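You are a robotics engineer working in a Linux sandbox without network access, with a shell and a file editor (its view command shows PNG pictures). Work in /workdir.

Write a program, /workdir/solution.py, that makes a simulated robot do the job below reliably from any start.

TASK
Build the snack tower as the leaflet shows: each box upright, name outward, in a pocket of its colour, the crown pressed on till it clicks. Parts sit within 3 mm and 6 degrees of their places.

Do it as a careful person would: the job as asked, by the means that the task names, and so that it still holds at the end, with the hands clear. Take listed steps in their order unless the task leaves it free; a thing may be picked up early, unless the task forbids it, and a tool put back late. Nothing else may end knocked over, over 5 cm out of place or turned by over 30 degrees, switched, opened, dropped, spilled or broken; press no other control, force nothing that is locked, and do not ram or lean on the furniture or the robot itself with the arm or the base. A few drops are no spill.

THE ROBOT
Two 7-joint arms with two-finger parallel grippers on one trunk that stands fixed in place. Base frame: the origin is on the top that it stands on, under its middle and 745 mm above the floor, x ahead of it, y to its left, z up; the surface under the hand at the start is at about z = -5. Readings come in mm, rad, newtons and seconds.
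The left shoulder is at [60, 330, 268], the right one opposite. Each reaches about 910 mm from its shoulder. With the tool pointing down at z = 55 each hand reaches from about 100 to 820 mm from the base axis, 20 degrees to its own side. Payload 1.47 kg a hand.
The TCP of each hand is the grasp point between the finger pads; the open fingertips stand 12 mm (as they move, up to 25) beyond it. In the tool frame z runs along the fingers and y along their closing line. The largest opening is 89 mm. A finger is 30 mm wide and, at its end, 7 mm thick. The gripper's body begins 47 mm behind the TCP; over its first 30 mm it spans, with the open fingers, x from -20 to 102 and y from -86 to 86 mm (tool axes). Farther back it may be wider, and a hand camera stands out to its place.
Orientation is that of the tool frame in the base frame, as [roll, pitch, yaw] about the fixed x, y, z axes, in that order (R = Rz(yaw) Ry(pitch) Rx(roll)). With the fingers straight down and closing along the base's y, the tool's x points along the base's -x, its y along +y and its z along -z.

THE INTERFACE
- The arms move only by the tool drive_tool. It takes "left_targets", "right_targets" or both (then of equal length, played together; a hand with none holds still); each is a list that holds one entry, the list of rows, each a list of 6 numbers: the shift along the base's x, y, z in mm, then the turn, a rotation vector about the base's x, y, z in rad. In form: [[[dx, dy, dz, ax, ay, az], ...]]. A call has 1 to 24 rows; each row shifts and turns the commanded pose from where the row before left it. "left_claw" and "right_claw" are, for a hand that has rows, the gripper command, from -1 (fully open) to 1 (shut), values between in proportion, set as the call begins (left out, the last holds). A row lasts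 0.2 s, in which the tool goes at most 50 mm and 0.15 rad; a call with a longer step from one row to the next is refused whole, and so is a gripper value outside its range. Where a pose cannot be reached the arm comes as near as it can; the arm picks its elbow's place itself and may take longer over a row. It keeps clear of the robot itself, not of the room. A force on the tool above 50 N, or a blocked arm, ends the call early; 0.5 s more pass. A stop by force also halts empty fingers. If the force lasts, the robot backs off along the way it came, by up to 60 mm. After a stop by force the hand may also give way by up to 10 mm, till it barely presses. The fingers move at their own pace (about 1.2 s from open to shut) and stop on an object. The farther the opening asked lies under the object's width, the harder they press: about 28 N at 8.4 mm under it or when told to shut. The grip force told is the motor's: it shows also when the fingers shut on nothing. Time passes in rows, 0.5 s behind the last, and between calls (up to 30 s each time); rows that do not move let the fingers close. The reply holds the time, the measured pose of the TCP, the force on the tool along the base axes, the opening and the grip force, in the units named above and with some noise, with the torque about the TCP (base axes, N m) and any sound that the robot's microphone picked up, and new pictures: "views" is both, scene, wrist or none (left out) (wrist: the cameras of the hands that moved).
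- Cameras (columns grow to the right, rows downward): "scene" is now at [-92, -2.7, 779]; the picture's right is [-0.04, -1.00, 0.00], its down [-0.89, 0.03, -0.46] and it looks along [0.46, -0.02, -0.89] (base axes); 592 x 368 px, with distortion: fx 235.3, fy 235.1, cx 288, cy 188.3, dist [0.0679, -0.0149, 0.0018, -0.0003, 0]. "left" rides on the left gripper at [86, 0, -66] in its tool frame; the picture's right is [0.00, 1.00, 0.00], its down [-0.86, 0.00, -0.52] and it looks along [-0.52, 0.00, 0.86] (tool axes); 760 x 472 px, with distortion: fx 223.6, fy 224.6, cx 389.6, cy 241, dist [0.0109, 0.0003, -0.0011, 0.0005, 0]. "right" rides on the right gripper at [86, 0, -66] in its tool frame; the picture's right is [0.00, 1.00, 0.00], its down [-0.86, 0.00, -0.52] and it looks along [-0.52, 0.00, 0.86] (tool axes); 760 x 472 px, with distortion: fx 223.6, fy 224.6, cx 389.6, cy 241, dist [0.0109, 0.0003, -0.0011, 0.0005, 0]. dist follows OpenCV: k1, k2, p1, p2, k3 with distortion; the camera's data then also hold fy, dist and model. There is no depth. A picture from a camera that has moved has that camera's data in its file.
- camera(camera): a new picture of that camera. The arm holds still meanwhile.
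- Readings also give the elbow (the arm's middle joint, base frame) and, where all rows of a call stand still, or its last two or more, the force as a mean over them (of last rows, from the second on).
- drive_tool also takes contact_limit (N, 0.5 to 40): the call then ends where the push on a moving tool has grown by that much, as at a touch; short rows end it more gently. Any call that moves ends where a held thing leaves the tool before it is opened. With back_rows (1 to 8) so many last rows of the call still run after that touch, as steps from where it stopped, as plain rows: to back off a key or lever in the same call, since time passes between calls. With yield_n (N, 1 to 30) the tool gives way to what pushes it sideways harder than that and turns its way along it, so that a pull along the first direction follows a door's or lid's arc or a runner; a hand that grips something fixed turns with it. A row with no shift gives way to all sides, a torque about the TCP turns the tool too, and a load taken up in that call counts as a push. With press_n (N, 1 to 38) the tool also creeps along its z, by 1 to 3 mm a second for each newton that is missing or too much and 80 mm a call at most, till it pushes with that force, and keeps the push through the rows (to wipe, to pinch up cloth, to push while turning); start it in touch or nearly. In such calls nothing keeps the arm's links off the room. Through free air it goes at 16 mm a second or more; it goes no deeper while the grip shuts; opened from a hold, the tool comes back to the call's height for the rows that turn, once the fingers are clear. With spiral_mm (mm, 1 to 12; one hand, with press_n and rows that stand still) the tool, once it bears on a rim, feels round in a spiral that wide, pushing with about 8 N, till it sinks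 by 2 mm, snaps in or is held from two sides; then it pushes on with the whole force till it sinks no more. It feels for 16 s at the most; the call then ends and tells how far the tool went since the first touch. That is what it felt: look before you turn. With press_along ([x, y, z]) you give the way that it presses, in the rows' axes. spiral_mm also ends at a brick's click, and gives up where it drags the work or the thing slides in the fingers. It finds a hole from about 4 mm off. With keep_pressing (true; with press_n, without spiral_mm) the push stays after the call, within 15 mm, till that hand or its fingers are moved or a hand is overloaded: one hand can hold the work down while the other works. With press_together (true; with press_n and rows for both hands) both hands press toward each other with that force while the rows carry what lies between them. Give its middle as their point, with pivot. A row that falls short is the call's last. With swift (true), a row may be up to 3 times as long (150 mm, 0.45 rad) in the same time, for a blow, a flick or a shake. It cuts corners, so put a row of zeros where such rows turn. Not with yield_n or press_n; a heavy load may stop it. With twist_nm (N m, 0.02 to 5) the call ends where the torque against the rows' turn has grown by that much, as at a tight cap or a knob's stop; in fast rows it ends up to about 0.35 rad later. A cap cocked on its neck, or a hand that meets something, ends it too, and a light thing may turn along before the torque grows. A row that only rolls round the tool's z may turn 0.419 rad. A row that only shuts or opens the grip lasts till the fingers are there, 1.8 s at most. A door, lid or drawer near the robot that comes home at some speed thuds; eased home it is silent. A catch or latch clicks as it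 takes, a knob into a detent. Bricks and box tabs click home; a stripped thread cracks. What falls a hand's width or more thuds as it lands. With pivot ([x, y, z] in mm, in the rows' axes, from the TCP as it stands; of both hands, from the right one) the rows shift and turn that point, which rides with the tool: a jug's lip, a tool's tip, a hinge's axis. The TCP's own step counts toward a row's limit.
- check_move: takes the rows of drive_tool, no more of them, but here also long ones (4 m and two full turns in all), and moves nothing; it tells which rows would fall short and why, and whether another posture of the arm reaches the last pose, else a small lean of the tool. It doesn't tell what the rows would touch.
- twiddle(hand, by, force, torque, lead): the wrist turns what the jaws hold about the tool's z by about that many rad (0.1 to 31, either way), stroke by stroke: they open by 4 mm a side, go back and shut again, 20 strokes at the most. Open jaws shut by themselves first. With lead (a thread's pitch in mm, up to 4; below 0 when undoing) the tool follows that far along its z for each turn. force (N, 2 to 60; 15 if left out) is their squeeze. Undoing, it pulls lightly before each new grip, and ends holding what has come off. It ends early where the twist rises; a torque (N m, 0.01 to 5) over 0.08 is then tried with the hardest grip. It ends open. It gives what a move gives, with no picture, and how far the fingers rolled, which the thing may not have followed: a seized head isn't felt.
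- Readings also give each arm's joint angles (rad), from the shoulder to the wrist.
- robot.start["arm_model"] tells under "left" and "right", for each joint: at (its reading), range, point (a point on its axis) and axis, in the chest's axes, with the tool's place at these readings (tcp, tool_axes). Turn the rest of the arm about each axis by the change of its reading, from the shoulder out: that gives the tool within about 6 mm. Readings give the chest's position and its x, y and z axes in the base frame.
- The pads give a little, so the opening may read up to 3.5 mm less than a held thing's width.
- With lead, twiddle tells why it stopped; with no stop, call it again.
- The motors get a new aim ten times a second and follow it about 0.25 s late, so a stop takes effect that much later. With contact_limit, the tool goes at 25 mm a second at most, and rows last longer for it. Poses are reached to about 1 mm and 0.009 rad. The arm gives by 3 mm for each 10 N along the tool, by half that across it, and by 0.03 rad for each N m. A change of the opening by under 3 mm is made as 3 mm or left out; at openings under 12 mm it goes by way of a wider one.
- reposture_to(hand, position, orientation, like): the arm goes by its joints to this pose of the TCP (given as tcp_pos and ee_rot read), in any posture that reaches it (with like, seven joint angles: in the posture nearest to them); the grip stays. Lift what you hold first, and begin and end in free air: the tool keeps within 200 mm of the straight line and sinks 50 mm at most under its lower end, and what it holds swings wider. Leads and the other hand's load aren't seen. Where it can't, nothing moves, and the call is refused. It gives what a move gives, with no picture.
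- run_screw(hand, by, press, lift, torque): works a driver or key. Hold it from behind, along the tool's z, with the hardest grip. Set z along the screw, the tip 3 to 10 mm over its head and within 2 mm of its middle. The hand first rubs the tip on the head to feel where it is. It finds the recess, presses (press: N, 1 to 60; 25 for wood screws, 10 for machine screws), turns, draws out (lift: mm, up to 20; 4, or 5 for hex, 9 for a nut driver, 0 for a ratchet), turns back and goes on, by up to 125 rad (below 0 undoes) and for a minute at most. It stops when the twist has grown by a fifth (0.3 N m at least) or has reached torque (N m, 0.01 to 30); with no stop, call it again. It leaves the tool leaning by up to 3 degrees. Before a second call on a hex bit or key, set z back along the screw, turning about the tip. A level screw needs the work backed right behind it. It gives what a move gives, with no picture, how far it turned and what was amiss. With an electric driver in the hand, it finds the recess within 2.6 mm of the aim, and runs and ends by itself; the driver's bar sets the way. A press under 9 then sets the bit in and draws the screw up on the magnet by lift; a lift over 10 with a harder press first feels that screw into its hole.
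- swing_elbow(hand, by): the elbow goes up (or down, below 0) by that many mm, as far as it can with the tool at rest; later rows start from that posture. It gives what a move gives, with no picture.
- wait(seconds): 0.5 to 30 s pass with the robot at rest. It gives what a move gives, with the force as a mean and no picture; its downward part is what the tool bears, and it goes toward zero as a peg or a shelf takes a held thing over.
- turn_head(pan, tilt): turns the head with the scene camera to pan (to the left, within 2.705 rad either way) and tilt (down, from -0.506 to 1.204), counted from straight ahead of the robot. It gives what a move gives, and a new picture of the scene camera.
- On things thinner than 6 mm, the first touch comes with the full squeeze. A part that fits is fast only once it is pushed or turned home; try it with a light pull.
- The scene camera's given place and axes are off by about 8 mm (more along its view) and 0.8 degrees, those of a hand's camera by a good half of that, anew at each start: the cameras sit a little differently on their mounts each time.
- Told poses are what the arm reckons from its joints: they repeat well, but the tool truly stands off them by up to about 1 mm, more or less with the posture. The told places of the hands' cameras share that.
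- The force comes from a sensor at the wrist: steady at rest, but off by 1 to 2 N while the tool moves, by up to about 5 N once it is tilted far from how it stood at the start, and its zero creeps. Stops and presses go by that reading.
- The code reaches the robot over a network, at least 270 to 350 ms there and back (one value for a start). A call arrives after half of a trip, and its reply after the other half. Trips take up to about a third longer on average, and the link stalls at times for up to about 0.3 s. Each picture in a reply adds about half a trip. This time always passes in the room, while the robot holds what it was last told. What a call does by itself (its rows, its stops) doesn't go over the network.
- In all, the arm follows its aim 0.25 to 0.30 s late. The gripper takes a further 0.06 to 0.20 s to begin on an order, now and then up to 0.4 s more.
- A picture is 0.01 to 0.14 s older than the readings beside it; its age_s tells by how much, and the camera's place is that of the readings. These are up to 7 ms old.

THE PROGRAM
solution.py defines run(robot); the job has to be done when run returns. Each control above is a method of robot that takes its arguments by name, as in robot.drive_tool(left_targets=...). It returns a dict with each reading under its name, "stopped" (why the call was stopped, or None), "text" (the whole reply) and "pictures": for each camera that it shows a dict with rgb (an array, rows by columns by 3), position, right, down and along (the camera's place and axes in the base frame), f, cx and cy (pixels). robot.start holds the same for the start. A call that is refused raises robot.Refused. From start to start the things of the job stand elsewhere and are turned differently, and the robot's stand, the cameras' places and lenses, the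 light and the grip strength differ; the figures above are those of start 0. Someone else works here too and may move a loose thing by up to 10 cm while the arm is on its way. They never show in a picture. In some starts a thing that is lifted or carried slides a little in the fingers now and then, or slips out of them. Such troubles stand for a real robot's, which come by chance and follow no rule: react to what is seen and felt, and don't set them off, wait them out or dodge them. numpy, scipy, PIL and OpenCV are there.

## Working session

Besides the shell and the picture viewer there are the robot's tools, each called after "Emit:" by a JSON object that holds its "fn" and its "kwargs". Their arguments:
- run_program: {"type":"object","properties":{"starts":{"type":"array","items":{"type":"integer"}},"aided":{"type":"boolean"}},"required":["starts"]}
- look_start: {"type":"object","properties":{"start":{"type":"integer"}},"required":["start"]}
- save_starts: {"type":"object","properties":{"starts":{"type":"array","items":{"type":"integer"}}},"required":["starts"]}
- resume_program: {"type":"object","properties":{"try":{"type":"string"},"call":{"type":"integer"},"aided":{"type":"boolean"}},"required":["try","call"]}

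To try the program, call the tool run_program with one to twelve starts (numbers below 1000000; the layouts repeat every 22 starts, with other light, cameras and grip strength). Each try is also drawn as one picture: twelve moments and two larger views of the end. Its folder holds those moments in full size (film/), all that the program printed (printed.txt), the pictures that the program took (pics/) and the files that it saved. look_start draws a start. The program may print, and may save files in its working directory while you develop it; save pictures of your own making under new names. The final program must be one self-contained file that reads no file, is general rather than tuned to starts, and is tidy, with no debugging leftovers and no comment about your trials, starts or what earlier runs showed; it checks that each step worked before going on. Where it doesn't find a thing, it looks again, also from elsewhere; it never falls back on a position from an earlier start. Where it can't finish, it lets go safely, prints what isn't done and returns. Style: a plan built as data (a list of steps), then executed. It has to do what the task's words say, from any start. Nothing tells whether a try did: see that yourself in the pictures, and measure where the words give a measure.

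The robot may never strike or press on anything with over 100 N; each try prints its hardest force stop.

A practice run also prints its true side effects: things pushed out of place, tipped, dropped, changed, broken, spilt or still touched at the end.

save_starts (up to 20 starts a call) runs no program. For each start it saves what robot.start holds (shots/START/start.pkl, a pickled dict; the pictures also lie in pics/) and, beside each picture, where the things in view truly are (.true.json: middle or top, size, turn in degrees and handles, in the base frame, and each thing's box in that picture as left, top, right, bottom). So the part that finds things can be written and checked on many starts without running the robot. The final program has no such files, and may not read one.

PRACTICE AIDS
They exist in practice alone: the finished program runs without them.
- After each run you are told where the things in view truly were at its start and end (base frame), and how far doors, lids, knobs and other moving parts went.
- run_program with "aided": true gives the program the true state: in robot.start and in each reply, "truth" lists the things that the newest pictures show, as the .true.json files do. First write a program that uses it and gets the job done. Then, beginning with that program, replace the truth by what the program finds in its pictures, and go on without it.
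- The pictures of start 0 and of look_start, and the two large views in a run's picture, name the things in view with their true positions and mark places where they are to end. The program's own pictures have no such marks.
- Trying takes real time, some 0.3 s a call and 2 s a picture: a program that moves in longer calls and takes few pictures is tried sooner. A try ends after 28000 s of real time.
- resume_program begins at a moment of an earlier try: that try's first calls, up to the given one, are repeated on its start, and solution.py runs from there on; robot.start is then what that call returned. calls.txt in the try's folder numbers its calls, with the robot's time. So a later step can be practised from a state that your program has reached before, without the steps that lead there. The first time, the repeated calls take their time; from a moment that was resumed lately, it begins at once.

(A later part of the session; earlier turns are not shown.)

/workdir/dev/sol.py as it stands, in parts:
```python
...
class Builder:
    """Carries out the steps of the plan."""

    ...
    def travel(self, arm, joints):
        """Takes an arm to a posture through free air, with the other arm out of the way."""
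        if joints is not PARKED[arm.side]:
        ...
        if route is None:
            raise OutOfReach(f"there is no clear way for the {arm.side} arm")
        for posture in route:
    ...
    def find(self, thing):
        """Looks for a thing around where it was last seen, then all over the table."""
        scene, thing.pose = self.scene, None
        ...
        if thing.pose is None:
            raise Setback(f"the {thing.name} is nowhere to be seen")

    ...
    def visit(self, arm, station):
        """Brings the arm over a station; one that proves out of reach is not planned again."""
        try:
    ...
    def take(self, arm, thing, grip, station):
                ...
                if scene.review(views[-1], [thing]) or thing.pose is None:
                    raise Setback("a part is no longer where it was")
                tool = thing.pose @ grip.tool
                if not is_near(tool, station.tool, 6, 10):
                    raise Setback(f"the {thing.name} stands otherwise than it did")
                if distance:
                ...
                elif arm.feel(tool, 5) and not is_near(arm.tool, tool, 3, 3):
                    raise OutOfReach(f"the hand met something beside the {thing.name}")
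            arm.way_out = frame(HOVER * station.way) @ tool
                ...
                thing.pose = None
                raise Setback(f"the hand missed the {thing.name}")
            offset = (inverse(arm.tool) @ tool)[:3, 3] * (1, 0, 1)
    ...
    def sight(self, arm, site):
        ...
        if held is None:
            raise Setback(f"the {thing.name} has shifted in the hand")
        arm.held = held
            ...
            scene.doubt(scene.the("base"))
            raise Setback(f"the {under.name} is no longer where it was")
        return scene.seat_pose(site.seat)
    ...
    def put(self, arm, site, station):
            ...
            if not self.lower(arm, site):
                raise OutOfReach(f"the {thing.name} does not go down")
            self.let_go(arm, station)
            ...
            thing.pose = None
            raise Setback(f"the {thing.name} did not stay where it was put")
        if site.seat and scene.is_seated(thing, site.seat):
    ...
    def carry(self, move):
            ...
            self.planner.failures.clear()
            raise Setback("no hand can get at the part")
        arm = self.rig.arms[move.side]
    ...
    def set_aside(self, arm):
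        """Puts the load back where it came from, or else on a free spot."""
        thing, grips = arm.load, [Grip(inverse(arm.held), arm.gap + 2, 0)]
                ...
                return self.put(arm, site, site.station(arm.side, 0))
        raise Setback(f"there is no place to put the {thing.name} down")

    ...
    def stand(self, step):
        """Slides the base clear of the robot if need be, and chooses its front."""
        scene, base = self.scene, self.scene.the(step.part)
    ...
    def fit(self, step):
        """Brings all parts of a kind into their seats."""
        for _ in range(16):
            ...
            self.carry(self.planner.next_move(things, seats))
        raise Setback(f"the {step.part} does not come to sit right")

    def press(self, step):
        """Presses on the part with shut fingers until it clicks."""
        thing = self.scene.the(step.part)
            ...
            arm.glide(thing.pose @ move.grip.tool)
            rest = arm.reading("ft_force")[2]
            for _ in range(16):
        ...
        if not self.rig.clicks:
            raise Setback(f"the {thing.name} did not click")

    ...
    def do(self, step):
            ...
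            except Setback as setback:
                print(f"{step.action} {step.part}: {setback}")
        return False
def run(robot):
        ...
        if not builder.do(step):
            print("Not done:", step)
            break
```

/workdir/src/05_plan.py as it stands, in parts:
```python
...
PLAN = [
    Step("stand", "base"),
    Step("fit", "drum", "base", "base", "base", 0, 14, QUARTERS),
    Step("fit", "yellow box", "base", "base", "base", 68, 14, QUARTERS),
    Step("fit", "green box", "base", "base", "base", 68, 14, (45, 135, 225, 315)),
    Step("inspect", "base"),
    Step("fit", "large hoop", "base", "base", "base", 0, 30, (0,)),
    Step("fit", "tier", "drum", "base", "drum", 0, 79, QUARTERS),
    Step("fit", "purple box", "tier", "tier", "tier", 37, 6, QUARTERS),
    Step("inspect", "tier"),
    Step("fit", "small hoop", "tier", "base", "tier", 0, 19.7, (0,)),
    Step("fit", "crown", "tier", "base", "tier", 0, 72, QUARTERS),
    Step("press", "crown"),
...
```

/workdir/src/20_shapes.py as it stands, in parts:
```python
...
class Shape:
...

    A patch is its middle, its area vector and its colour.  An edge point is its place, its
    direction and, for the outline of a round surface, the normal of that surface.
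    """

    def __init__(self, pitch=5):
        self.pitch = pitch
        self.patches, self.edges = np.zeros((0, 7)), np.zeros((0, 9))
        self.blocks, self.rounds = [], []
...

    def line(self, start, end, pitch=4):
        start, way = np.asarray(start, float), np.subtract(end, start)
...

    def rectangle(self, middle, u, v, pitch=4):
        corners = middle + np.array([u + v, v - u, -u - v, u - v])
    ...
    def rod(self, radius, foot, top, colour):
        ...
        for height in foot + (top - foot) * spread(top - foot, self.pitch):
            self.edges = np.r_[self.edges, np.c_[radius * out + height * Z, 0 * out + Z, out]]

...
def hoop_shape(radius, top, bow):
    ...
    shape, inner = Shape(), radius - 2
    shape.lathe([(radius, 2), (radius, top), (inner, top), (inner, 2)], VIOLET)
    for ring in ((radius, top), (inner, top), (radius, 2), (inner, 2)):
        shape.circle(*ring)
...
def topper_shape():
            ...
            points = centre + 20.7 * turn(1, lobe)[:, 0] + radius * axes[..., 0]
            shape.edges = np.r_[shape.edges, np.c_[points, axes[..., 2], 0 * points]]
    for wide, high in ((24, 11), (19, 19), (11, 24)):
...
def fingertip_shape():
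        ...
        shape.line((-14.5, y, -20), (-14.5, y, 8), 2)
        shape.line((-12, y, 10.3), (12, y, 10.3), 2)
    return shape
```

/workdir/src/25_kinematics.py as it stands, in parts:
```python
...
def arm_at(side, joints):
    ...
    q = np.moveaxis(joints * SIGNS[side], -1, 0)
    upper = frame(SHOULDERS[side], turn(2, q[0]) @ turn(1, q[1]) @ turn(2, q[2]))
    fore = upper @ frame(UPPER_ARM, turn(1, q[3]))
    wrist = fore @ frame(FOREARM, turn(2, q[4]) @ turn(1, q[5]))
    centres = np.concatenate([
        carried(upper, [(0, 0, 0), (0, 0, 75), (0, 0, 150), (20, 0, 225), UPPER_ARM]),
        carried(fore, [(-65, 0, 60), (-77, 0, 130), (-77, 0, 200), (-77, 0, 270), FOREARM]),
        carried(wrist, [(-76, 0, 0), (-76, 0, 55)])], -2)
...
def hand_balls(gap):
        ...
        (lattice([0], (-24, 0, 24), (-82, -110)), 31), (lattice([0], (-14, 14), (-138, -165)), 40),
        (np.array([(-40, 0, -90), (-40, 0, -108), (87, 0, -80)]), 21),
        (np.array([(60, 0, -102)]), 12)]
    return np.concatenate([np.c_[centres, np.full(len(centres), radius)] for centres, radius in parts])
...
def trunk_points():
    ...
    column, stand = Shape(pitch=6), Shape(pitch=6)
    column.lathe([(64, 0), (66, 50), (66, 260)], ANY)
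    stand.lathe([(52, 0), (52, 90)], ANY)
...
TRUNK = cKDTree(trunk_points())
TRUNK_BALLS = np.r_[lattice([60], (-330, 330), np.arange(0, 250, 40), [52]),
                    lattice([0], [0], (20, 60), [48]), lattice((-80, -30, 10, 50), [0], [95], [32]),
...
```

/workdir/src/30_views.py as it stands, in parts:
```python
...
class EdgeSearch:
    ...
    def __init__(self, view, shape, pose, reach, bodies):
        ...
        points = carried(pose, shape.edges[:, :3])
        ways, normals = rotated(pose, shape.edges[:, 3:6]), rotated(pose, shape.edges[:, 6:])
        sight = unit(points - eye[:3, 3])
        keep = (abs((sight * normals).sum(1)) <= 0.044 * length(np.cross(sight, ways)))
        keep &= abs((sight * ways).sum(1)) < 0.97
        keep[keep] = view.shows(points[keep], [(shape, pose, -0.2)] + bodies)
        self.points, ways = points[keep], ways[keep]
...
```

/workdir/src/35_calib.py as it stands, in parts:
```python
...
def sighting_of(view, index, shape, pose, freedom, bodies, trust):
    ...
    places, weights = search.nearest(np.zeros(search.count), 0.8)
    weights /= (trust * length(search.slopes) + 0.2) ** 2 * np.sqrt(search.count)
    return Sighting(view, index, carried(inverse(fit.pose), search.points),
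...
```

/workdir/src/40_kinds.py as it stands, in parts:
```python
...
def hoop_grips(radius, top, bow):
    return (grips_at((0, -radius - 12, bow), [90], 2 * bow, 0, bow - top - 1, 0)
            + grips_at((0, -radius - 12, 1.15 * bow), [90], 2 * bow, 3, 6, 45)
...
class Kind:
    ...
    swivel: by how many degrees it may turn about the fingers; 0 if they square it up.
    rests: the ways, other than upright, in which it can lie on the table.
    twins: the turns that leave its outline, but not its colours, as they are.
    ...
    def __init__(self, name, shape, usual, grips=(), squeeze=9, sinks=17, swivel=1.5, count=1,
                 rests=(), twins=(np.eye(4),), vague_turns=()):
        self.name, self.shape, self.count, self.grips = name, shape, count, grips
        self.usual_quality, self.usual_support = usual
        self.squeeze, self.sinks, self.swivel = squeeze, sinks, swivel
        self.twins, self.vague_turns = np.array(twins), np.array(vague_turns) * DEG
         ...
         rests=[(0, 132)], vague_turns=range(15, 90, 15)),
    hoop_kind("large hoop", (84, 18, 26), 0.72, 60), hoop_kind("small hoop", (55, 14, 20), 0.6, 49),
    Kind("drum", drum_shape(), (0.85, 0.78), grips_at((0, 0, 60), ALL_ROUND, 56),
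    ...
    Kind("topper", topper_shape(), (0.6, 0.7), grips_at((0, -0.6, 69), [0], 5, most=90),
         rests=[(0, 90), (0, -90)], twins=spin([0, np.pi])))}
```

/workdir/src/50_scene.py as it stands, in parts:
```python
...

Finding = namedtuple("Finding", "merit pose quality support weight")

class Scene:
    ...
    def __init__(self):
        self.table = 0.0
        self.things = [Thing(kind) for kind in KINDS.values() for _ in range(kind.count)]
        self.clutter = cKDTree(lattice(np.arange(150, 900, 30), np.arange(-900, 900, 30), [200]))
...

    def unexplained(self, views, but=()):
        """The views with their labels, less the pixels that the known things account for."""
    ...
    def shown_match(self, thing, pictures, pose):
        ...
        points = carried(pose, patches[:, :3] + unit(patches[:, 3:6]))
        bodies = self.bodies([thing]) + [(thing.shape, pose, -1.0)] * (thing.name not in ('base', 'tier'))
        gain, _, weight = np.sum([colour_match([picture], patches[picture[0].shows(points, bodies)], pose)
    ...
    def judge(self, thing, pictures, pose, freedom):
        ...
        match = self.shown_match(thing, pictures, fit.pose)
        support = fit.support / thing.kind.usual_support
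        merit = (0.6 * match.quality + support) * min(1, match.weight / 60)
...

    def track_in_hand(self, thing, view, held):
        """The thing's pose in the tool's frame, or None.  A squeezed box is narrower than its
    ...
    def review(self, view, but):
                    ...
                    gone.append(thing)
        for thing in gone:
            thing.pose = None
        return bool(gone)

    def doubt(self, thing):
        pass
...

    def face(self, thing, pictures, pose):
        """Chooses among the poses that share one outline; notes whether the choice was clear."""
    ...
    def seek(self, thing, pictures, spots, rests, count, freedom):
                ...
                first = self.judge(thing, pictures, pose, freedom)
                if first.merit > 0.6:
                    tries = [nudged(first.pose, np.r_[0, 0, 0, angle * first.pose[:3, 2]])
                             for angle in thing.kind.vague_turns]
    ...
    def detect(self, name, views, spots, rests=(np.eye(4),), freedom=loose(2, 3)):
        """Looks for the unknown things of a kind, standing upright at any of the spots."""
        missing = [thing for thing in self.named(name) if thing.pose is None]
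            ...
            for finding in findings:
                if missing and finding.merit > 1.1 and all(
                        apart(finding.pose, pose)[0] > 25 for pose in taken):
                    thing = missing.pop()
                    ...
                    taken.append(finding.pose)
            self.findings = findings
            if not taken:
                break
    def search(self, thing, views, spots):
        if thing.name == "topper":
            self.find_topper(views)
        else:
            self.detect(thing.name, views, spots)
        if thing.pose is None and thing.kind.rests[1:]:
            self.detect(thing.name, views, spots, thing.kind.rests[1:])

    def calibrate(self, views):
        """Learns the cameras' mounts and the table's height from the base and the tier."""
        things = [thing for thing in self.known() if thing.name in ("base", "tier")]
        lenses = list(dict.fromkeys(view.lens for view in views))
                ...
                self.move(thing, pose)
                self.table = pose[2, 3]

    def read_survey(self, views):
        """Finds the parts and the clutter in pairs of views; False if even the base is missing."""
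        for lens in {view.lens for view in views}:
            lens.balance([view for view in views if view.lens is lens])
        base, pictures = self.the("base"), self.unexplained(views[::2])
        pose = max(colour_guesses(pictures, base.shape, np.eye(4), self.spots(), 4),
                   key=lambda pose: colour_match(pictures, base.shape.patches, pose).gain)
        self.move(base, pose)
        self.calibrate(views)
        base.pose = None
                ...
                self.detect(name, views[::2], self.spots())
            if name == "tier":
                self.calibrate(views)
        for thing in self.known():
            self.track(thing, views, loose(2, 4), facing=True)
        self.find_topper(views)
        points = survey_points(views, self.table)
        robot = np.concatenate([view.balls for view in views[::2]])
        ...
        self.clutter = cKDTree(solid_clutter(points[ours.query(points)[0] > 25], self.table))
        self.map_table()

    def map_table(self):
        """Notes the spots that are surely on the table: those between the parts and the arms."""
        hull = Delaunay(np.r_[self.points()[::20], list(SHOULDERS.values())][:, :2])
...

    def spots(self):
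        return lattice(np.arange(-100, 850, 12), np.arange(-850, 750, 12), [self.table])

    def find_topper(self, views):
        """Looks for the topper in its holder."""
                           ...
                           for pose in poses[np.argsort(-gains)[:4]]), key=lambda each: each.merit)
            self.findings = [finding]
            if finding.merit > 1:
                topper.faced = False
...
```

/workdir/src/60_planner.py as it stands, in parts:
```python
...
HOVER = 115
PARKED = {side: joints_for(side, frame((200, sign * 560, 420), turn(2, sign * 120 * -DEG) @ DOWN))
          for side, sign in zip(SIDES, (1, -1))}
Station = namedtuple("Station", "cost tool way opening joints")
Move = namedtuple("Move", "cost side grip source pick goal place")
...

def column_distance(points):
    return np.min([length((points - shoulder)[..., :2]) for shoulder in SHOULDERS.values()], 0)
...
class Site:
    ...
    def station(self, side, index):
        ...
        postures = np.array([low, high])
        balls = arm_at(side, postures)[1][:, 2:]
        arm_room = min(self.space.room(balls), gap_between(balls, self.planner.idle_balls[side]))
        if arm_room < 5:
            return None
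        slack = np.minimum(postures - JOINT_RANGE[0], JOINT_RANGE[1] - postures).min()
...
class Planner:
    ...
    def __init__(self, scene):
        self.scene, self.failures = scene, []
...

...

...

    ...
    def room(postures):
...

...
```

View /tmp/a.png

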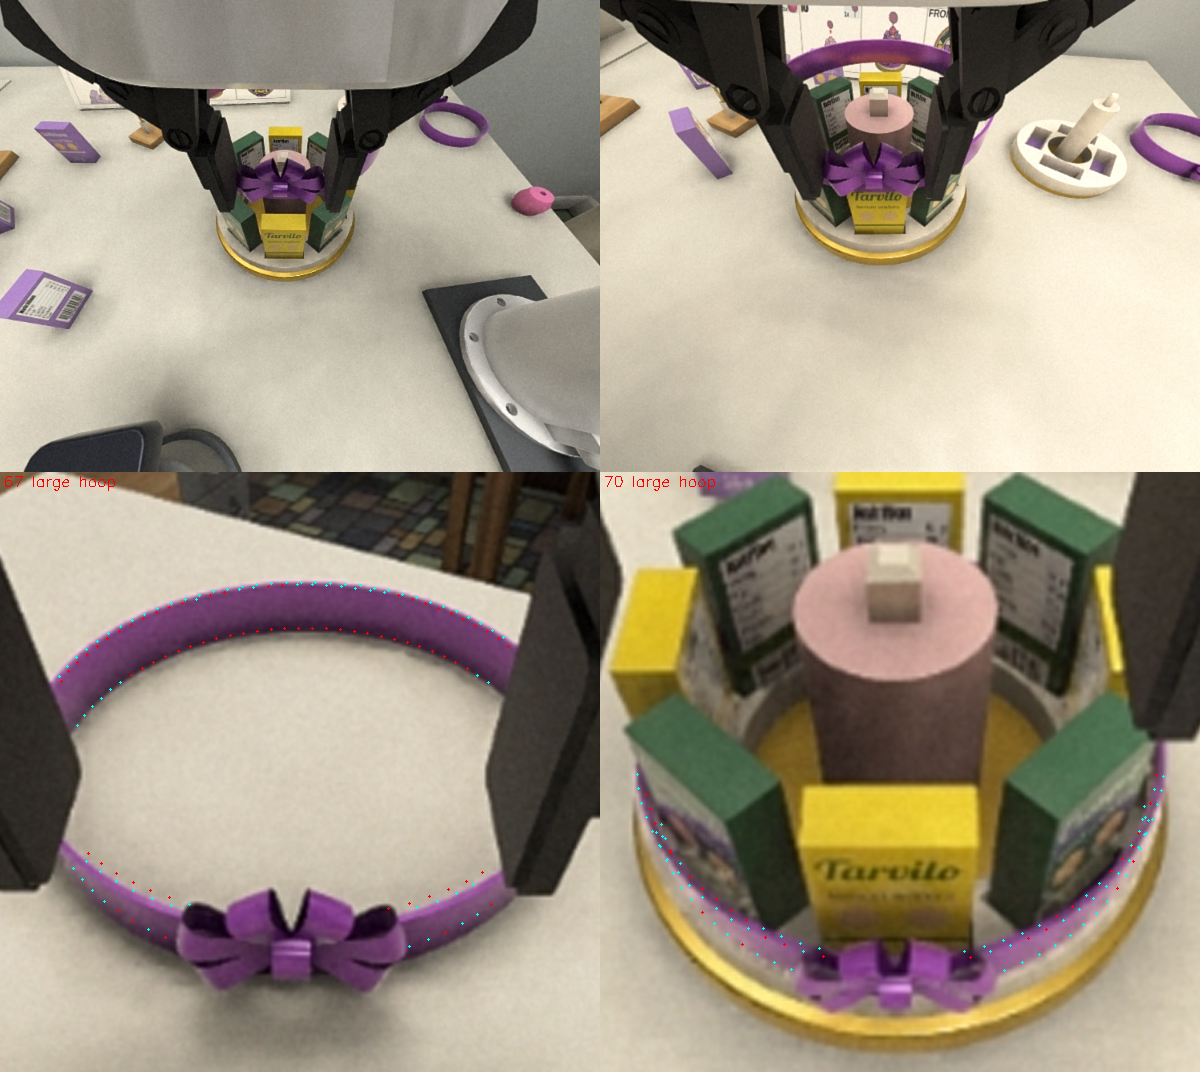

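```bash
cd /workdir/dev && cat > /tmp/e.py <<'E'
import sys;sys.path.insert(0,'/workdir/dev')
from ed import sub
sub('20_shapes.py',
'''    A patch is its middle, its area vector and its colour.  An edge point is its place, its
    direction and, for the outline of a round surface, the normal of that surface.
''','''    A patch is its middle, its area vector and its colour.  An edge point is its place, its
    direction and two normals, if any: of a surface that must be seen edge-on for it to be an
    outline, and of one that must face away.
''',
'np.zeros((0, 7)), np.zeros((0, 9))','np.zeros((0, 7)), np.zeros((0, 12))',
('    def line(self','    def rectangle'),'''    def add_edges(self, points, ways, edge_on=0, averted=0):
        self.edges = np.r_[self.edges, np.hstack(np.broadcast_arrays(points, ways, edge_on, averted))]

    def line(self, start, end, pitch=4):
        way = np.subtract(end, start)
        self.add_edges(start + (0.08 + 0.84 * spread(length(way), pitch))[:, None] * way, unit(way))

    def circle(self, radius, height, wall=0):
        """With wall 1 or -1 it counts only where the wall outside or inside it faces away."""
        axes = turn(2, 2 * np.pi * spread(10 * np.sqrt(radius), 1))
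        self.add_edges(radius * axes[..., 0] + height * Z, axes[..., 1], averted=wall * axes[..., 0])

''',
'self.edges = np.r_[self.edges, np.c_[radius * out + height * Z, 0 * out + Z, out]]','self.add_edges(radius * out + height * Z, Z, edge_on=out)',
'self.edges = np.r_[shape' if 0 else 'shape.edges = np.r_[shape.edges, np.c_[points, axes[..., 2], 0 * points]]','shape.add_edges(points, axes[..., 2])',
'((radius, top), (inner, top), (radius, 2), (inner, 2))','((radius, top, 1), (inner, top, -1), (radius, 2, -1), (inner, 2, 1))',
'shape.line((-12, y, 10.3), (12, y, 10.3), 2)','shape.line((-12, y, 11), (12, y, 11), 2)')
s=open('/workdir/src/20_shapes.py').read().replace('19.7','18.4');open('/workdir/src/20_shapes.py','w').write(s)
sub('05_plan.py','19.7','18.4')
sub('30_views.py',
'''        ways, normals = rotated(pose, shape.edges[:, 3:6]), rotated(pose, shape.edges[:, 6:])
''','''        ways, edge_on, averted = (rotated(pose, shape.edges[:, k:k + 3]) for k in (3, 6, 9))
''',
'''        keep = (abs((sight * normals).sum(1)) <= 0.044 * length(np.cross(sight, ways)))
        keep &= abs((sight * ways).sum(1)) < 0.97
''','''        keep = abs((sight * edge_on).sum(1)) <= 0.044 * length(np.cross(sight, ways))
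        keep &= (abs((sight * ways).sum(1)) < 0.97) & ((sight * averted).sum(1) >= 0)
''')
E
python3 /tmp/e.py; ../build.sh; cat > /tmp/a.py <<'E'
import sys;sys.path.insert(0,'/workdir/dev')
from d import *
def sh(p):
    ro,ri,zt,zb=p;out=[]
    for ring in ((ro,zt,1),(ri,zt,-1),(ro,zb,-1),(ri,zb,1)):
        s=Shape();s.circle(*ring);s.edges=s.edges[(abs(s.edges[:,0])>30)|(s.edges[:,1]>0)];out.append(s)
    return out
for name,p0 in (('large hoop',(84,82,18,2)),('small hoop',(55,53,14,2))):
  for n in (0,1,2,5):
    r=Run(f'016_start{n}');sc=r.scene(16);t=sc.the(name);pose=frame(.9*Z)@t.pose;p=np.array(p0,float)
    V=[(r.view(i),r.scene(max(i,16))) for i in range(68) if length(r.V[i]['tool'][:2,3]-pose[:2,3])<260 and (name[0]=='s' or i<16 or apart(r.V[i]['state']['things'][2]['pose'],t.pose)[0]<6 and r.V[i]['state']['arms'][r.V[i]['side']]['load']!=2)]
    for it in range(6):
        A=[];B=[];W=[]
        for v,s2 in V:
            for k,s in enumerate(sh(p)):
                e=EdgeSearch(v,s,pose,2,s2.bodies([s2.the(name)]))
                if not e.count:continue
                pl,w=e.nearest(np.zeros(e.count),1.5 if it<3 else 1);J=np.zeros((e.count,6));J[:,:2]=e.slopes[:,:2]
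                J[:,2+k%2]=(e.slopes*unit((e.points-pose[:3,3])*(1,1,0))).sum(1);J[:,4+k//2]=e.slopes[:,2];A.append(J);B.append(pl);W.append(w)
        A,B,W=map(np.concatenate,(A,B,W));d=np.linalg.solve(A.T*W@A+np.eye(6),A.T*W@B);pose=frame((*d[:2],0))@pose;p+=d[2:]
    print(name,n,len(V),p,W.mean().round(2),pose[:2,3]-t.pose[:2,3])
E
OMP_NUM_THREADS=1 python3 /tmp/a.py
```

```text
large hoop 0 31 [84.32 82.37 17.   -0.18] 0.82 [ 0.   -0.39]
large hoop 1 11 [84.18 81.95 17.07 -0.08] 0.89 [-0.14 -0.13]
large hoop 2 4 [83.92 81.72 18.75  1.64] 0.85 [ 0.08 -0.44]
large hoop 5 32 [84.17 82.12 17.14  0.28] 0.81 [-0.18 -0.15]
small hoop 0 4 [54.28 54.9  18.28 -0.74] 0.8 [-0.74 -1.21]
small hoop 1 4 [54.55 53.72 11.6   4.58] 0.57 [0.58 1.3 ]
small hoop 2 1 [53.92 55.45 13.57  2.5 ] 0.65 [1.6  2.54]
small hoop 5 1 [55.62 54.48 13.36  2.32] 0.73 [0.43 1.55]
```

```bash
cd /workdir/dev && cat > /tmp/e.py <<'E'
import sys;sys.path.insert(0,'/workdir/dev')
from ed import sub
sub('05_plan.py',
'''    Step("stand", "base"),
''','''    Step("survey", "table"),
    Step("stand", "base"),
''',
'''    Step("fit", "tier", "drum", "base", "drum", 0, 79, QUARTERS),
''','''    Step("centre", "large hoop"),
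    Step("fit", "tier", "drum", "base", "base", 0, 79, QUARTERS),
''',
'''    Step("fit", "crown",''','''    Step("centre", "small hoop"),
    Step("fit", "crown",''',
'''    Step("inspect", "base"),
]''','''    Step("inspect", "tier"),
]''')
sub('20_shapes.py',
'shape.lathe([(radius, 2), (radius, top), (inner, top), (inner, 2)], VIOLET)','shape.lathe([(radius, 0.5), (radius, top), (inner, top), (inner, 0.5)], VIOLET)',
'(radius, 2, -1), (inner, 2, 1)','(radius, 0.5, -1), (inner, 0.5, 1)')
sub('40_kinds.py','(84, 18, 26), 0.72','(84.2, 17, 26), 0.8','(55, 14, 20), 0.6','(55.2, 13, 20), 0.7',
'0, bow - top - 1, 0)','0, bow - top - 2, 0)',
'''    rests: the ways''','''    play: by how much its pose may be off when it is looked at again.
    rests: the ways''',
'''                 rests=(), twins''','''                 play=loose(2, 4), rests=(), twins''',
'self.squeeze, self.sinks, self.swivel = squeeze, sinks, swivel','self.squeeze, self.sinks, self.swivel, self.play = squeeze, sinks, swivel, play',
'''         rests=[(0, 90), (0, -90)], twins''','''         play=loose(1, 4, 0.5, 1.5), rests=[(0, 90), (0, -90)], twins''')
sub('25_kinematics.py',
'''    upper = frame(SHOULDERS[side], turn(2, q[0]) @ turn(1, q[1]) @ turn(2, q[2]))
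''','''    shoulder = frame(SHOULDERS[side], turn(2, q[0]) @ turn(1, q[1]))
    upper = shoulder @ spin(q[2])
''',
'''        carried(upper, [(0, 0, 0), (0, 0, 75), (0, 0, 150), (20, 0, 225), UPPER_ARM]),
''','''        carried(shoulder, [(0, 65 * SIGNS[side][0], 0), (0, 35 * SIGNS[side][0], 75)]),
        carried(upper, [(0, 0, 150), (20, 0, 225), UPPER_ARM]),
''',
'''        (np.array([(-40, 0, -90), (-40, 0, -108), (87, 0, -80)]), 21),
''','''        (np.array([(-40, 0, -90), (-40, 0, -108)]), 21), (np.array([(88, 0, -80)]), 24),
''',
'(66, 260)]','(66, 320)]','np.arange(0, 250, 40)','np.arange(0, 290, 40)')
sub('35_calib.py','(trust * length(search.slopes) + 0.2) ** 2','(trust * (length(search.slopes) + 1)) ** 2')
sub('60_planner.py',
('PARKED = {','Station ='),'PARKED = np.array([-2.4, 0.3, 1.6, 1.1, 0, 2.1, 0])\n',
'''        balls = arm_at(side, postures)[1][:, 2:]
        arm_room = min(self.space.room(balls), gap_between(balls, self.planner.idle_balls[side]))
        if arm_room < 5:
''','''        arm_room = min(self.space.room(arm_at(side, postures)[1][:, 2:]),
                       self_room(side, postures, hand_balls(60), IDLE_BALLS[side]))
        if arm_room < 5:
''',
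'''Station = namedtuple''','''IDLE_BALLS = {side: robot_balls(other, PARKED) for side, other in zip(SIDES, SIDES[::-1])}
Station = namedtuple''',
'''def column_distance''','''def self_room(side, postures, hand, other_arm):
    """How near an arm, with these balls on its tool, comes to its own shoulder or the other arm."""
    tools, arm = arm_at(side, postures)
    hand = carried_balls(tools, hand)
    own = min(gap_between(np.r_[tip, links[-2:]], links[:3]) for tip, links in zip(hand, arm))
    return min(own, gap_between(np.concatenate([hand, arm[:, 2:]], 1), other_arm) - 10)


def column_distance''',
'''        self.idle_balls = {side: robot_balls(other, PARKED[other])
                           for side, other in zip(SIDES, SIDES[::-1])}
''','',
'def lookouts(self, point, heading):','def lookouts(self, point, heading, sides):',
'sides = sorted(SIDES, key','sides = sorted(sides, key',
'''            if joints is not None and space.room(robot_balls(side, joints)[2:]) > 10:
''','''            if (joints is not None and space.room(robot_balls(side, joints)[2:]) > 10
                    and self_room(side, joints[None], hand_balls(89), IDLE_BALLS[side]) > 25):
''',
'''        balls = np.concatenate([carried_balls(tools, hand), arm[:, 2:]], 1)
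        return min(space.room(balls[:, :len(hand)]), space.room(balls[:, len(hand):]),
                   gap_between(balls, obstacles))
''','''        return min(space.room(carried_balls(tools, hand)), space.room(arm[:, 2:]),
                   self_room(side, postures, hand, obstacles))
''')
sub('50_scene.py',
'''"merit pose quality support weight")''','''"merit pose quality support weight count")''',
'''        self.table = 0.0
''','''        self.table, self.tower_in_doubt = 0.0, False
''',
'''    def unexplained(''','''    def forget(self, thing):
        """Notes that a thing is not where it was; the tower is later sought as a whole."""
        if thing.name == "base" or any(other.parent is thing for other in self.things):
            self.tower_in_doubt = True
        else:
            thing.pose = thing.parent = thing.seat = None

    def tower(self):
        """The base and the parts that have been fitted, from the foot up."""
        fitted = [thing for thing in self.things if thing.seat]
        return [self.the("base")] + sorted(fitted, key=lambda thing: PLAN.index(thing.seat.step))

    def unexplained(''',
"('base', 'tier')",'("base", "tier")',
('''        support = fit.support / thing''','''    def track_in_hand'''),'''        support = fit.support / thing.kind.usual_support if fit.count > 14 else 0.7 * (match.quality > 0.4)
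        return Finding(0.6 * match.quality + support, fit.pose, match.quality, support, match.weight,
                       fit.count)

    def track(self, thing, views, freedom=None, facing=False):
        """Fits the thing anew near its known pose; False if the views show that it is not there."""
        pictures = self.unexplained(views, [thing])
        freedom = thing.kind.play if freedom is None else freedom
        finding = self.judge(thing, pictures, thing.pose, freedom)
        if finding.weight < 60 and finding.count < 20:
            return True
        if finding.merit < 1.1:
            pose = fit_colours(pictures, thing.shape, thing.pose, 3 * freedom)
            other = self.judge(thing, pictures, pose, freedom)
            finding = other if other.merit > finding.merit + 0.15 and other.count > 14 else finding
        if finding.merit > 0.8:
            self.move(thing, self.face(thing, pictures, finding.pose) if facing else finding.pose)
        return finding.merit > 0.8

''',
'''        for thing in gone:
            thing.pose = None
''','''        for thing in gone:
            self.forget(thing)
''',
('    def doubt(','    def face('),'''    def settle(self, thing, seat):
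        """Notes whether the thing, as last seen, is in the seat."""
        seated = is_near(thing.pose, self.seat_pose(seat), 5, 10)
        thing.parent, thing.seat = (self.the(seat.step.on), seat) if seated else (None, None)

    def find_tower(self, views):
        """Finds the base, with all that is on it, near where it was."""
        base, *parts = self.tower()
        if self.track(base, views, loose(2, 2, 1)):
            return True
        whole, was = Shape(), base.pose
        for thing in [base] + parts:
            points, areas, colours = np.split(thing.shape.patches, (3, 6), 1)
            points, areas = carried(thing.pose, points), rotated(thing.pose, areas)
            shown = np.any([view.shows(points + unit(areas), self.bodies([thing])) for view in views], 0)
            whole.add_patches(carried(inverse(was), points[shown]), rotated(inverse(was), areas[shown]),
                              colours[shown, 0])
        pictures = self.unexplained(views, [base] + parts)
        for guess in colour_guesses(pictures, whole, np.eye(4), self.spots(was[:3, 3]), 3):
            poses = guess @ spin(np.radians(QUARTERS))
            gains = colour_match(pictures, whole.patches, poses).gain
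            self.move(base, poses[np.argmax(gains * (1 + 0.01 * poses[:, :, 0] @ was[:, 0]))])
            if self.track(base, views, loose(3, 4)):
                return True
        self.move(base, was)
        return False

    def check_tower(self, views):
        """Looks at each fitted part; returns those that are out of their seats."""
        parts = self.tower()[1:]
        for thing in parts:
            bearing = any(other.parent is thing for other in parts)
            found = self.track(thing, views, loose(1.5, 3, 1.5, 0.7), facing=True)
            if found and not bearing:
                self.settle(thing, thing.seat)
            elif not bearing:
                self.forget(thing)
        return [thing for thing in parts if thing.seat is None]

''',
'''                if first.merit > 0.6:
''','''                if first.merit > 0.6 and first.weight > 25:
''',
'''                if missing and finding.merit > 1.1 and all(
''','''                if missing and finding.merit * min(1, finding.weight / 60) > 1.1 and all(
''',
'''            self.findings = findings
''','',
'''            self.findings = [finding]
''','',
'''standing upright at any of the spots."""''','''resting in one of these ways at the spots."""''',
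'''        if thing.name == "topper":
            self.find_topper(views)
''','''        if thing.name == "topper":
            holder = self.the("holder")
            if holder.pose is not None and not self.track(holder, views):
                self.forget(holder)
            self.detect("holder", views, spots)
            self.find_topper(views)
''',
'''                self.table = pose[2, 3]
''','''                self.table = pose[2, 3]

    def refine(self, views):
        """Calibrates with all the views and fits the parts on the table anew."""
        self.calibrate(views)
        self.forget(self.the("topper"))
        for thing in self.known():
            self.move(thing, frame((self.table - thing.pose[2, 3]) * Z) @ thing.pose)
            self.track(thing, views, facing=True)
        self.find_topper(views)
''',
'''            if name == "tier":
                self.calibrate(views)
        for thing in self.known():
            self.track(thing, views, loose(2, 4), facing=True)
        self.find_topper(views)
''','''            if base.pose is None:
                return False
            if name == "tier":
                self.calibrate(views)
        self.refine(views)
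''',
'''        self.map_table()

''','''        self.map_table()
        return True

''',
('    def spots(','    def find_topper'),'''    def spots(self, near=None):
        spots = lattice(np.arange(-100, 850, 12), np.arange(-850, 750, 12), [self.table])
        return spots if near is None else spots[length((spots - near)[:, :2]) < 220]

''')
sub('70_arms.py',
'''        if self.drive(self.rows_to(pose, pace)) or apart(self.tool, pose)[0] > 6:
''','''        if self.drive(self.rows_to(pose, pace)) or apart(self.tool, pose)[0] > 6:
            self.aim = self.reading("tcp_pos")
''',
'''        stopped = self.rig.call(control, **arguments)["stopped"]
''','''        stopped = self.rig.call(control, **arguments)["stopped"]
''',
'''        if stopped and length(self.aim - reached) > 5:
''','''        if stopped and ("is now the measured" in stopped or length(self.aim - reached) > 5):
''',
'''                if change < 0.5:
                    return''','''                if change < 0.5:
                    self.check_reach(tools[-1])
                    return''')
E
python3 /tmp/e.py; grep -h "changed by as much" ../runs/0*/printed.txt | head -2; cat > ../src/80_builder.py <<'E'


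# ---------------------------------------------------------------- doing the job

SURVEY = [("left", 400, 330, 180), ("left", 330, 130, -140), ("left", 430, 40, -70),
          ("left", 400, 200, 25), ("right", 270, -610, 150), ("right", 450, -330, 180),
          ("right", 330, -130, 140), ("right", 450, -480, 20)]
ATTEMPTS = 12


class Builder:
    """Carries out the steps of the plan."""

    def __init__(self, robot):
        self.rig, self.scene = Rig(robot), Scene()
        self.planner = Planner(self.scene)
        self.done, self.surveys, self.origin = [], 0, None

    # Moving about and looking

    def travel(self, arm, joints):
        """Takes an arm to a posture through free air, with the other arm out of the way."""
        if joints is not PARKED:
            self.park(arm.other)
        arm.withdraw()
        hand = hand_balls(round(arm.gap))
        if arm.load:
            hand = np.r_[hand, carried_balls(arm.held, arm.load.shape.beads)]
        route = find_route(Space(self.scene, [arm.load]), arm.side, arm.joints, joints, hand,
                           robot_balls(arm.other.side, arm.other.joints))
        if route is None:
            raise OutOfReach(f"there is no clear way for the {arm.side} arm")
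        for posture in route:
            arm.go(posture)

    def park(self, arm):
        if abs(arm.joints - PARKED).max() > 0.2:
            self.travel(arm, PARKED)

    def view_from(self, side, joints):
        arm = self.rig.arms[side]
        self.travel(arm, joints)
        if arm.gap < 88:
            arm.set_gap(89)
        return arm.look()

    def survey_views(self, paired):
        """Views of the whole table, each time from other angles."""
        views, aside = [], (0, 25, -25)[self.surveys % 3]
        self.surveys += 1
        for side, x, y, heading in SURVEY:
            tool = frame((x, y, 320), turn(2, (heading + aside) * DEG) @ DOWN)
            joints = joints_for(side, tool)
            if joints is not None and Space(self.scene).room(robot_balls(side, joints)[2:]) > 10:
                with suppress(OutOfReach):
                    pair = [self.view_from(side, joints)]
                    if paired:
                        self.rig.arms[side].glide(tool @ frame(40 * Y))
                        pair.append(self.rig.arms[side].look())
                    views += pair
        return views

    def views_around(self, point, sides=SIDES):
        """Near views of a point from up to three sides."""
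        views = []
        for heading in CHANCE.uniform(0, 2 * np.pi) + 2 * np.pi * spread(3, 1):
            for side, joints in self.planner.lookouts(point, heading, sides):
                with suppress(OutOfReach):
                    views.append(self.view_from(side, joints))
                    break
        return views

    def find(self, thing):
        """Looks for a thing around where it was last seen, then all over the table."""
        scene, thing.pose = self.scene, None
        if thing.last_place is not None:
            point = np.r_[thing.last_place[:2], scene.table]
            scene.search(thing, self.views_around(point), scene.spots(point))
        if thing.pose is None:
            scene.search(thing, self.survey_views(False), scene.spots())
        if thing.pose is None:
            raise Setback(f"the {thing.name} is nowhere to be seen")

    # Handling the parts

    @contextmanager
    def visit(self, arm, station):
        """Brings the arm over a station; one that proves out of reach is not planned again."""
        try:
            self.travel(arm, station.joints)
            arm.check_reach(station.tool)
            arm.way_out = arm.tool
            yield
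        except OutOfReach:
            self.planner.failures.append((arm.side, station.tool))
            raise

    def arm_for(self, move):
        if move is None:
            self.planner.failures.clear()
            raise Setback("no hand can get at the part")
        return self.rig.arms[move.side]

    def approach(self, arm, move):
        """Looks at the thing twice on the way down to it; returns the tool's pose in the grip."""
        scene, thing, station = self.scene, move.source.thing, move.pick
        for distance in (35, 0):
            view = arm.look()
            found = scene.track(thing, [view], facing=thing.seat is None)
            if not found:
                scene.forget(thing)
            if scene.review(view, [thing]) or not found:
                raise Setback("a part is no longer where it was")
            tool = thing.pose @ move.grip.tool
            if not is_near(tool, station.tool, 6, 10):
                raise Setback(f"the {thing.name} stands otherwise than it did")
            if distance:
                arm.glide(frame(distance * station.way) @ tool)
        return tool

    def take(self, arm, move):
        """Closes the hand on a thing."""
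        thing, grip, station = move.source.thing, move.grip, move.pick
        with self.visit(arm, station):
            arm.set_gap(station.opening)
            tool = self.approach(arm, move)
            if arm.feel(tool, 5) and not is_near(arm.tool, tool, 3, 3):
                raise OutOfReach(f"the hand met something beside the {thing.name}")
            arm.way_out = frame(HOVER * station.way) @ tool
            arm.set_gap(grip.width - thing.kind.squeeze)
            if not arm.is_gripping() or abs(arm.gap - grip.width) > 5:
                arm.set_gap(station.opening)
                self.scene.forget(thing)
                raise OutOfReach(f"the hand missed the {thing.name}")
        offset = (inverse(arm.tool) @ tool)[:3, 3] * (1, 0, 1)
        arm.load, arm.held, self.origin = thing, frame(offset) @ inverse(grip.tool), thing.pose
        thing.parent, thing.seat, self.rig.clicked = None, None, False

    def sight(self, arm, site):
        """Sees how the load sits in the hand; returns the tool's pose that puts it at the site."""
        scene, thing, view = self.scene, arm.load, arm.look()
        held = scene.track_in_hand(thing, view, arm.held)
        arm.held = arm.held if held is None else held
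        if site.seat is None:
            return site.pose @ inverse(arm.held)
        if held is None:
            raise OutOfReach(f"the {thing.name} has shifted in the hand")
        self.check_site(site, view)
        return scene.seat_pose(site.seat) @ inverse(arm.held)

    def check_site(self, site, view):
        under = self.scene.the(site.seat.step.sighted_by)
        if not self.scene.track(under, [view], loose(1, 1, 1)):
            self.scene.tower_in_doubt = True
            raise OutOfReach(f"the {under.name} is no longer where it was")

    def lower(self, arm, site, station):
        """Lowers the load until it rests, feeling for its seat if it does not sink in at once."""
        thing = arm.load
        above = frame(((thing.kind.sinks if site.seat or thing.name == "topper" else 2) + 6) * Z)
        tool = self.sight(arm, site)
        if not is_near(tool, station.tool, 15, 20):
            raise Setback(f"the {thing.name} has shifted in the hand")
        arm.feel(above @ tool, 5)
        for attempt in range(3):
            tool = self.sight(arm, site)
            if not is_near(frame(arm.aim, arm.tool[:3, :3]), above @ tool, 0.3, 0.5):
                arm.glide(frame(np.r_[tool[:2, 3], arm.aim[2]], tool[:3, :3]))
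            arm.feel(frame(-4 * Z) @ tool, 2, 4)
            if attempt and arm.tool[2, 3] > tool[2, 3] + 3.5:
                arm.drive([np.zeros(6)] * 3, press_n=8, spiral_mm=4, press_along=[0, 0, -1])
                arm.aim = arm.tool[:3, 3]
            if site.seat is None or arm.tool[2, 3] < tool[2, 3] + 3.5:
                return
            arm.glide(above @ tool)
        raise OutOfReach(f"the {thing.name} does not go down")

    def let_go(self, arm, site, station):
        """Opens the hand, draws it back and checks that the thing stands at the site."""
        scene, thing, arm.load = self.scene, arm.load, None
        scene.move(thing, arm.tool @ arm.held)
        arm.way_out = frame(arm.aim + HOVER * station.way, arm.tool[:3, :3])
        arm.set_gap(station.opening)
        arm.withdraw()
        view = arm.look()
        if site.seat:
            self.check_site(site, view)
        scene.move(thing, scene.seat_pose(site.seat) if site.seat else site.pose)
        if not self.rig.clicked and not scene.track(thing, [view]):
            scene.forget(thing)
            raise Setback(f"the {thing.name} did not stay where it was put")
        if site.seat:
            scene.settle(thing, site.seat)

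    def put(self, arm, site, station):
        with self.visit(arm, station):
            self.lower(arm, site, station)
        self.let_go(arm, site, station)

    def carry(self, move):
        arm = self.arm_for(move)
        self.take(arm, move)
        self.put(arm, move.goal, move.place)

    def slide(self, move, lift):
        """Moves a thing a short way, lifting it by so many mm only."""
        arm = self.arm_for(move)
        self.take(arm, move)
        tool = frame(arm.aim + lift * Z, arm.tool[:3, :3])
        arm.glide(tool)
        arm.feel(move.goal.pose @ inverse(move.source.pose) @ tool, 5)
        arm.feel(frame(-(lift + 3) * Z) @ arm.tool, 2, 8)
        self.let_go(arm, move.goal, move.place)

    def set_aside(self, arm):
        """Puts the load back where it came from, or else on a free spot."""
        thing, grips = arm.load, [Grip(inverse(arm.held), arm.gap + 2, 0)]
        self.scene.move(thing, self.origin)
        origin, _ = self.planner.sites(thing, grips=grips)
        others = self.planner.free_sites(origin, [arm.side], self.origin[:3, 3], thing.kind.rests)
        for site in chain([origin], *others):
            if np.isfinite(site.least_costs[0]) and site.station(arm.side, 0):
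                return self.put(arm, site, site.station(arm.side, 0))
        raise Setback(f"there is no place to put the {thing.name} down")

    def empty_hands(self):
        for arm in self.rig.arms.values():
            arm.withdraw()
            if arm.load:
                self.set_aside(arm)

    def recover(self):
        """Empties the hands, finds what is missing and puts back what has left its seat."""
        self.empty_hands()
        if self.scene.tower_in_doubt:
            self.inspect(Step("inspect", "base"))
        for thing in self.scene.things:
            if thing.pose is None or not (thing.faced or thing in self.scene.tower()):
                self.find(thing)
        for step in self.done:
            if step.action == "fit":
                self.fit(step)

    # The actions of the plan

    def survey(self, step):
        """Finds the parts and the clutter, and calibrates the cameras on the base."""
        scene, views = self.scene, self.survey_views(True)
        if not scene.read_survey(views):
            raise Setback(f"there is no base to be seen on the {step.part}")
        for side in SIDES[::-1]:
            views += self.views_around(scene.the("base").pose[:3, 3], [side])
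        scene.refine(views)

    def stand(self, step):
        """Slides the base clear of the robot if need be, and chooses its front."""
        move = self.planner.base_shift()
        if move:
            self.slide(move, 6)
        self.scene.move(self.scene.the(step.part), self.planner.base_front())

    def fit(self, step):
        """Brings all parts of a kind into their seats."""
        for _ in range(ATTEMPTS):
            things = [thing for thing in self.scene.named(step.part) if thing.seat is None]
            if not things:
                return
            taken = [thing.seat for thing in self.scene.things]
            seats = [Seat(step, turned) for turned in step.turns if Seat(step, turned) not in taken]
            self.carry(self.planner.next_move(things, seats))
        raise Setback(f"the {step.part} does not come to sit right")

    def inspect(self, step):
        """Looks at the tower from all sides, with the part in the middle of the pictures."""
        scene = self.scene
        views = self.views_around(scene.the(step.part).pose[:3, 3] + 30 * Z)
        scene.tower_in_doubt = not views or not scene.find_tower(views)
        if scene.tower_in_doubt:
            raise Setback("the base is not to be seen")
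        for thing in scene.check_tower(views):
            raise Setback(f"a {thing.name} is out of its seat")

    def centre(self, step):
        """Shifts a part that has play in its seat until it sits in the middle."""
        thing = self.scene.the(step.part)
        for distance, degrees in ((1.3, 3), (1.6, 3.5), (2, 4), (2.6, 5)):
            self.inspect(step)
            source, (goal,) = self.planner.sites(thing, [thing.seat])
            if is_near(frame(thing.pose[:3, 3] * (1, 1, 0) + goal.pose[2, 3] * Z, thing.pose[:3, :3]),
                       goal.pose, distance, degrees):
                return
            self.slide(self.planner.best_move([(source, goal)]), 2.5)
        raise Setback(f"the {thing.name} does not stay in the middle")

    def press(self, step):
        """Presses on the part with shut fingers until it clicks."""
        thing = self.scene.the(step.part)
        top = thing.shape.points[:, 2].max()
        site, _ = self.planner.sites(thing, grips=grips_at(top * Z, ALL_ROUND, 0, depth=-4, most=0))
        if not self.rig.clicked:
            move = self.planner.best_move([(site, site)])
            arm = self.arm_for(move)
            with self.visit(arm, move.pick):
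                arm.set_gap(0)
                arm.feel(frame(-8 * Z) @ self.approach(arm, move), 5)
                rest = arm.reading("ft_force")[2]
                for _ in range(14):
                    if self.rig.clicked or arm.reading("ft_force")[2] - rest > 38:
                        break
                    arm.drive([np.r_[-1.3 * Z, 0, 0, 0]])
                arm.withdraw()
        if not self.rig.clicked:
            self.scene.tower_in_doubt = True
            raise Setback(f"the {thing.name} did not click")

    def do(self, step):
        """Carries out a step, mending setbacks; tells whether that worked."""
        for _ in range(ATTEMPTS):
            try:
                if self.done:
                    self.recover()
                getattr(self, step.action)(step)
                self.done.append(step)
                return True
            except Setback as setback:
                print(f"{step.action} {step.part}: {setback}")
        return False

    def retire(self):
        """Sets down whatever is still held and takes the hands away."""
        for _ in range(3):
            with suppress(Setback):
                self.empty_hands()
        for arm in self.rig.arms.values():
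            with suppress(Setback):
                if arm.load:
                    arm.load, arm.way_out = None, arm.tool
                    arm.feel(frame((self.scene.table + 30 - arm.aim[2]) * Z) @ arm.tool, 5, 3)
                    arm.set_gap(arm.gap + 14)
                self.park(arm)


def run(robot):
    builder = Builder(robot)
    try:
        for step in PLAN:
            if not builder.do(step):
                break
    finally:
        builder.retire()
    undone = [f"{step.action} {step.part}" for step in PLAN[len(builder.done):]]
    print("Not done: " + ", ".join(undone) if undone else "The tower is built.")
E
cat > /tmp/e.py <<'E'
import sys;sys.path.insert(0,'/workdir/dev')
from ed import sub
sub('70_arms.py','self.robot, self.reply, self.clicks = robot, robot.start, 0','self.robot, self.reply, self.clicked = robot, robot.start, False','self.clicks += any','self.clicked |= any')
E
python3 /tmp/e.py; ../build.sh; grep -h "STOP" ../runs/00[789]*/printed.txt | sort | uniq -c | sort -rn | head -5
```

```text
STOP stopped in row 7 (left hand): the force on the tool changed by as much as was asked; the commanded pose now lies on the row's line, as far along as the tool got
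## touch {'stopped': "stopped in row 7 (left hand): the force on the tool changed by as much as was asked; the commanded pose now lies on the row's line, as far along as the tool got", 'time': 26.3, 'left_tcp_pos': [341.9, -204.1, 19.5], 'left_ee_rot': [3.142, -0.002, 2.093], 'left_moment': [-0.02, -0.04, 0.0], 'left_finger_gap': 0.0, 'left_grasp_force': 22.7, 'stopped in row 7 (left hand)': "the force on the tool changed by as much as was asked; the commanded pose now lies on the row's line, as far along as the tool got"}
      3 STOP stopped in row 7 (left hand): the force on the tool changed by as much as was asked; the commanded pose now lies on the row's line, as far along as the tool got
      2 STOP stopped in row 14 (left hand): the force on the tool changed by as much as was asked; the commanded pose now lies on the row's line, as far along as the tool got
      1 STOP stopped in row 9 (left hand): the force on the tool changed by as much as was asked; the commanded pose now lies on the row's line, as far along as the tool got
      1 STOP stopped in row 8 (left hand): the force on the tool changed by as much as was asked; the commanded pose now lies on the row's line, as far along as the tool got
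      1 STOP stopped in row 7 (left hand): the held thing left the tool; the commanded pose is now the measured one
```

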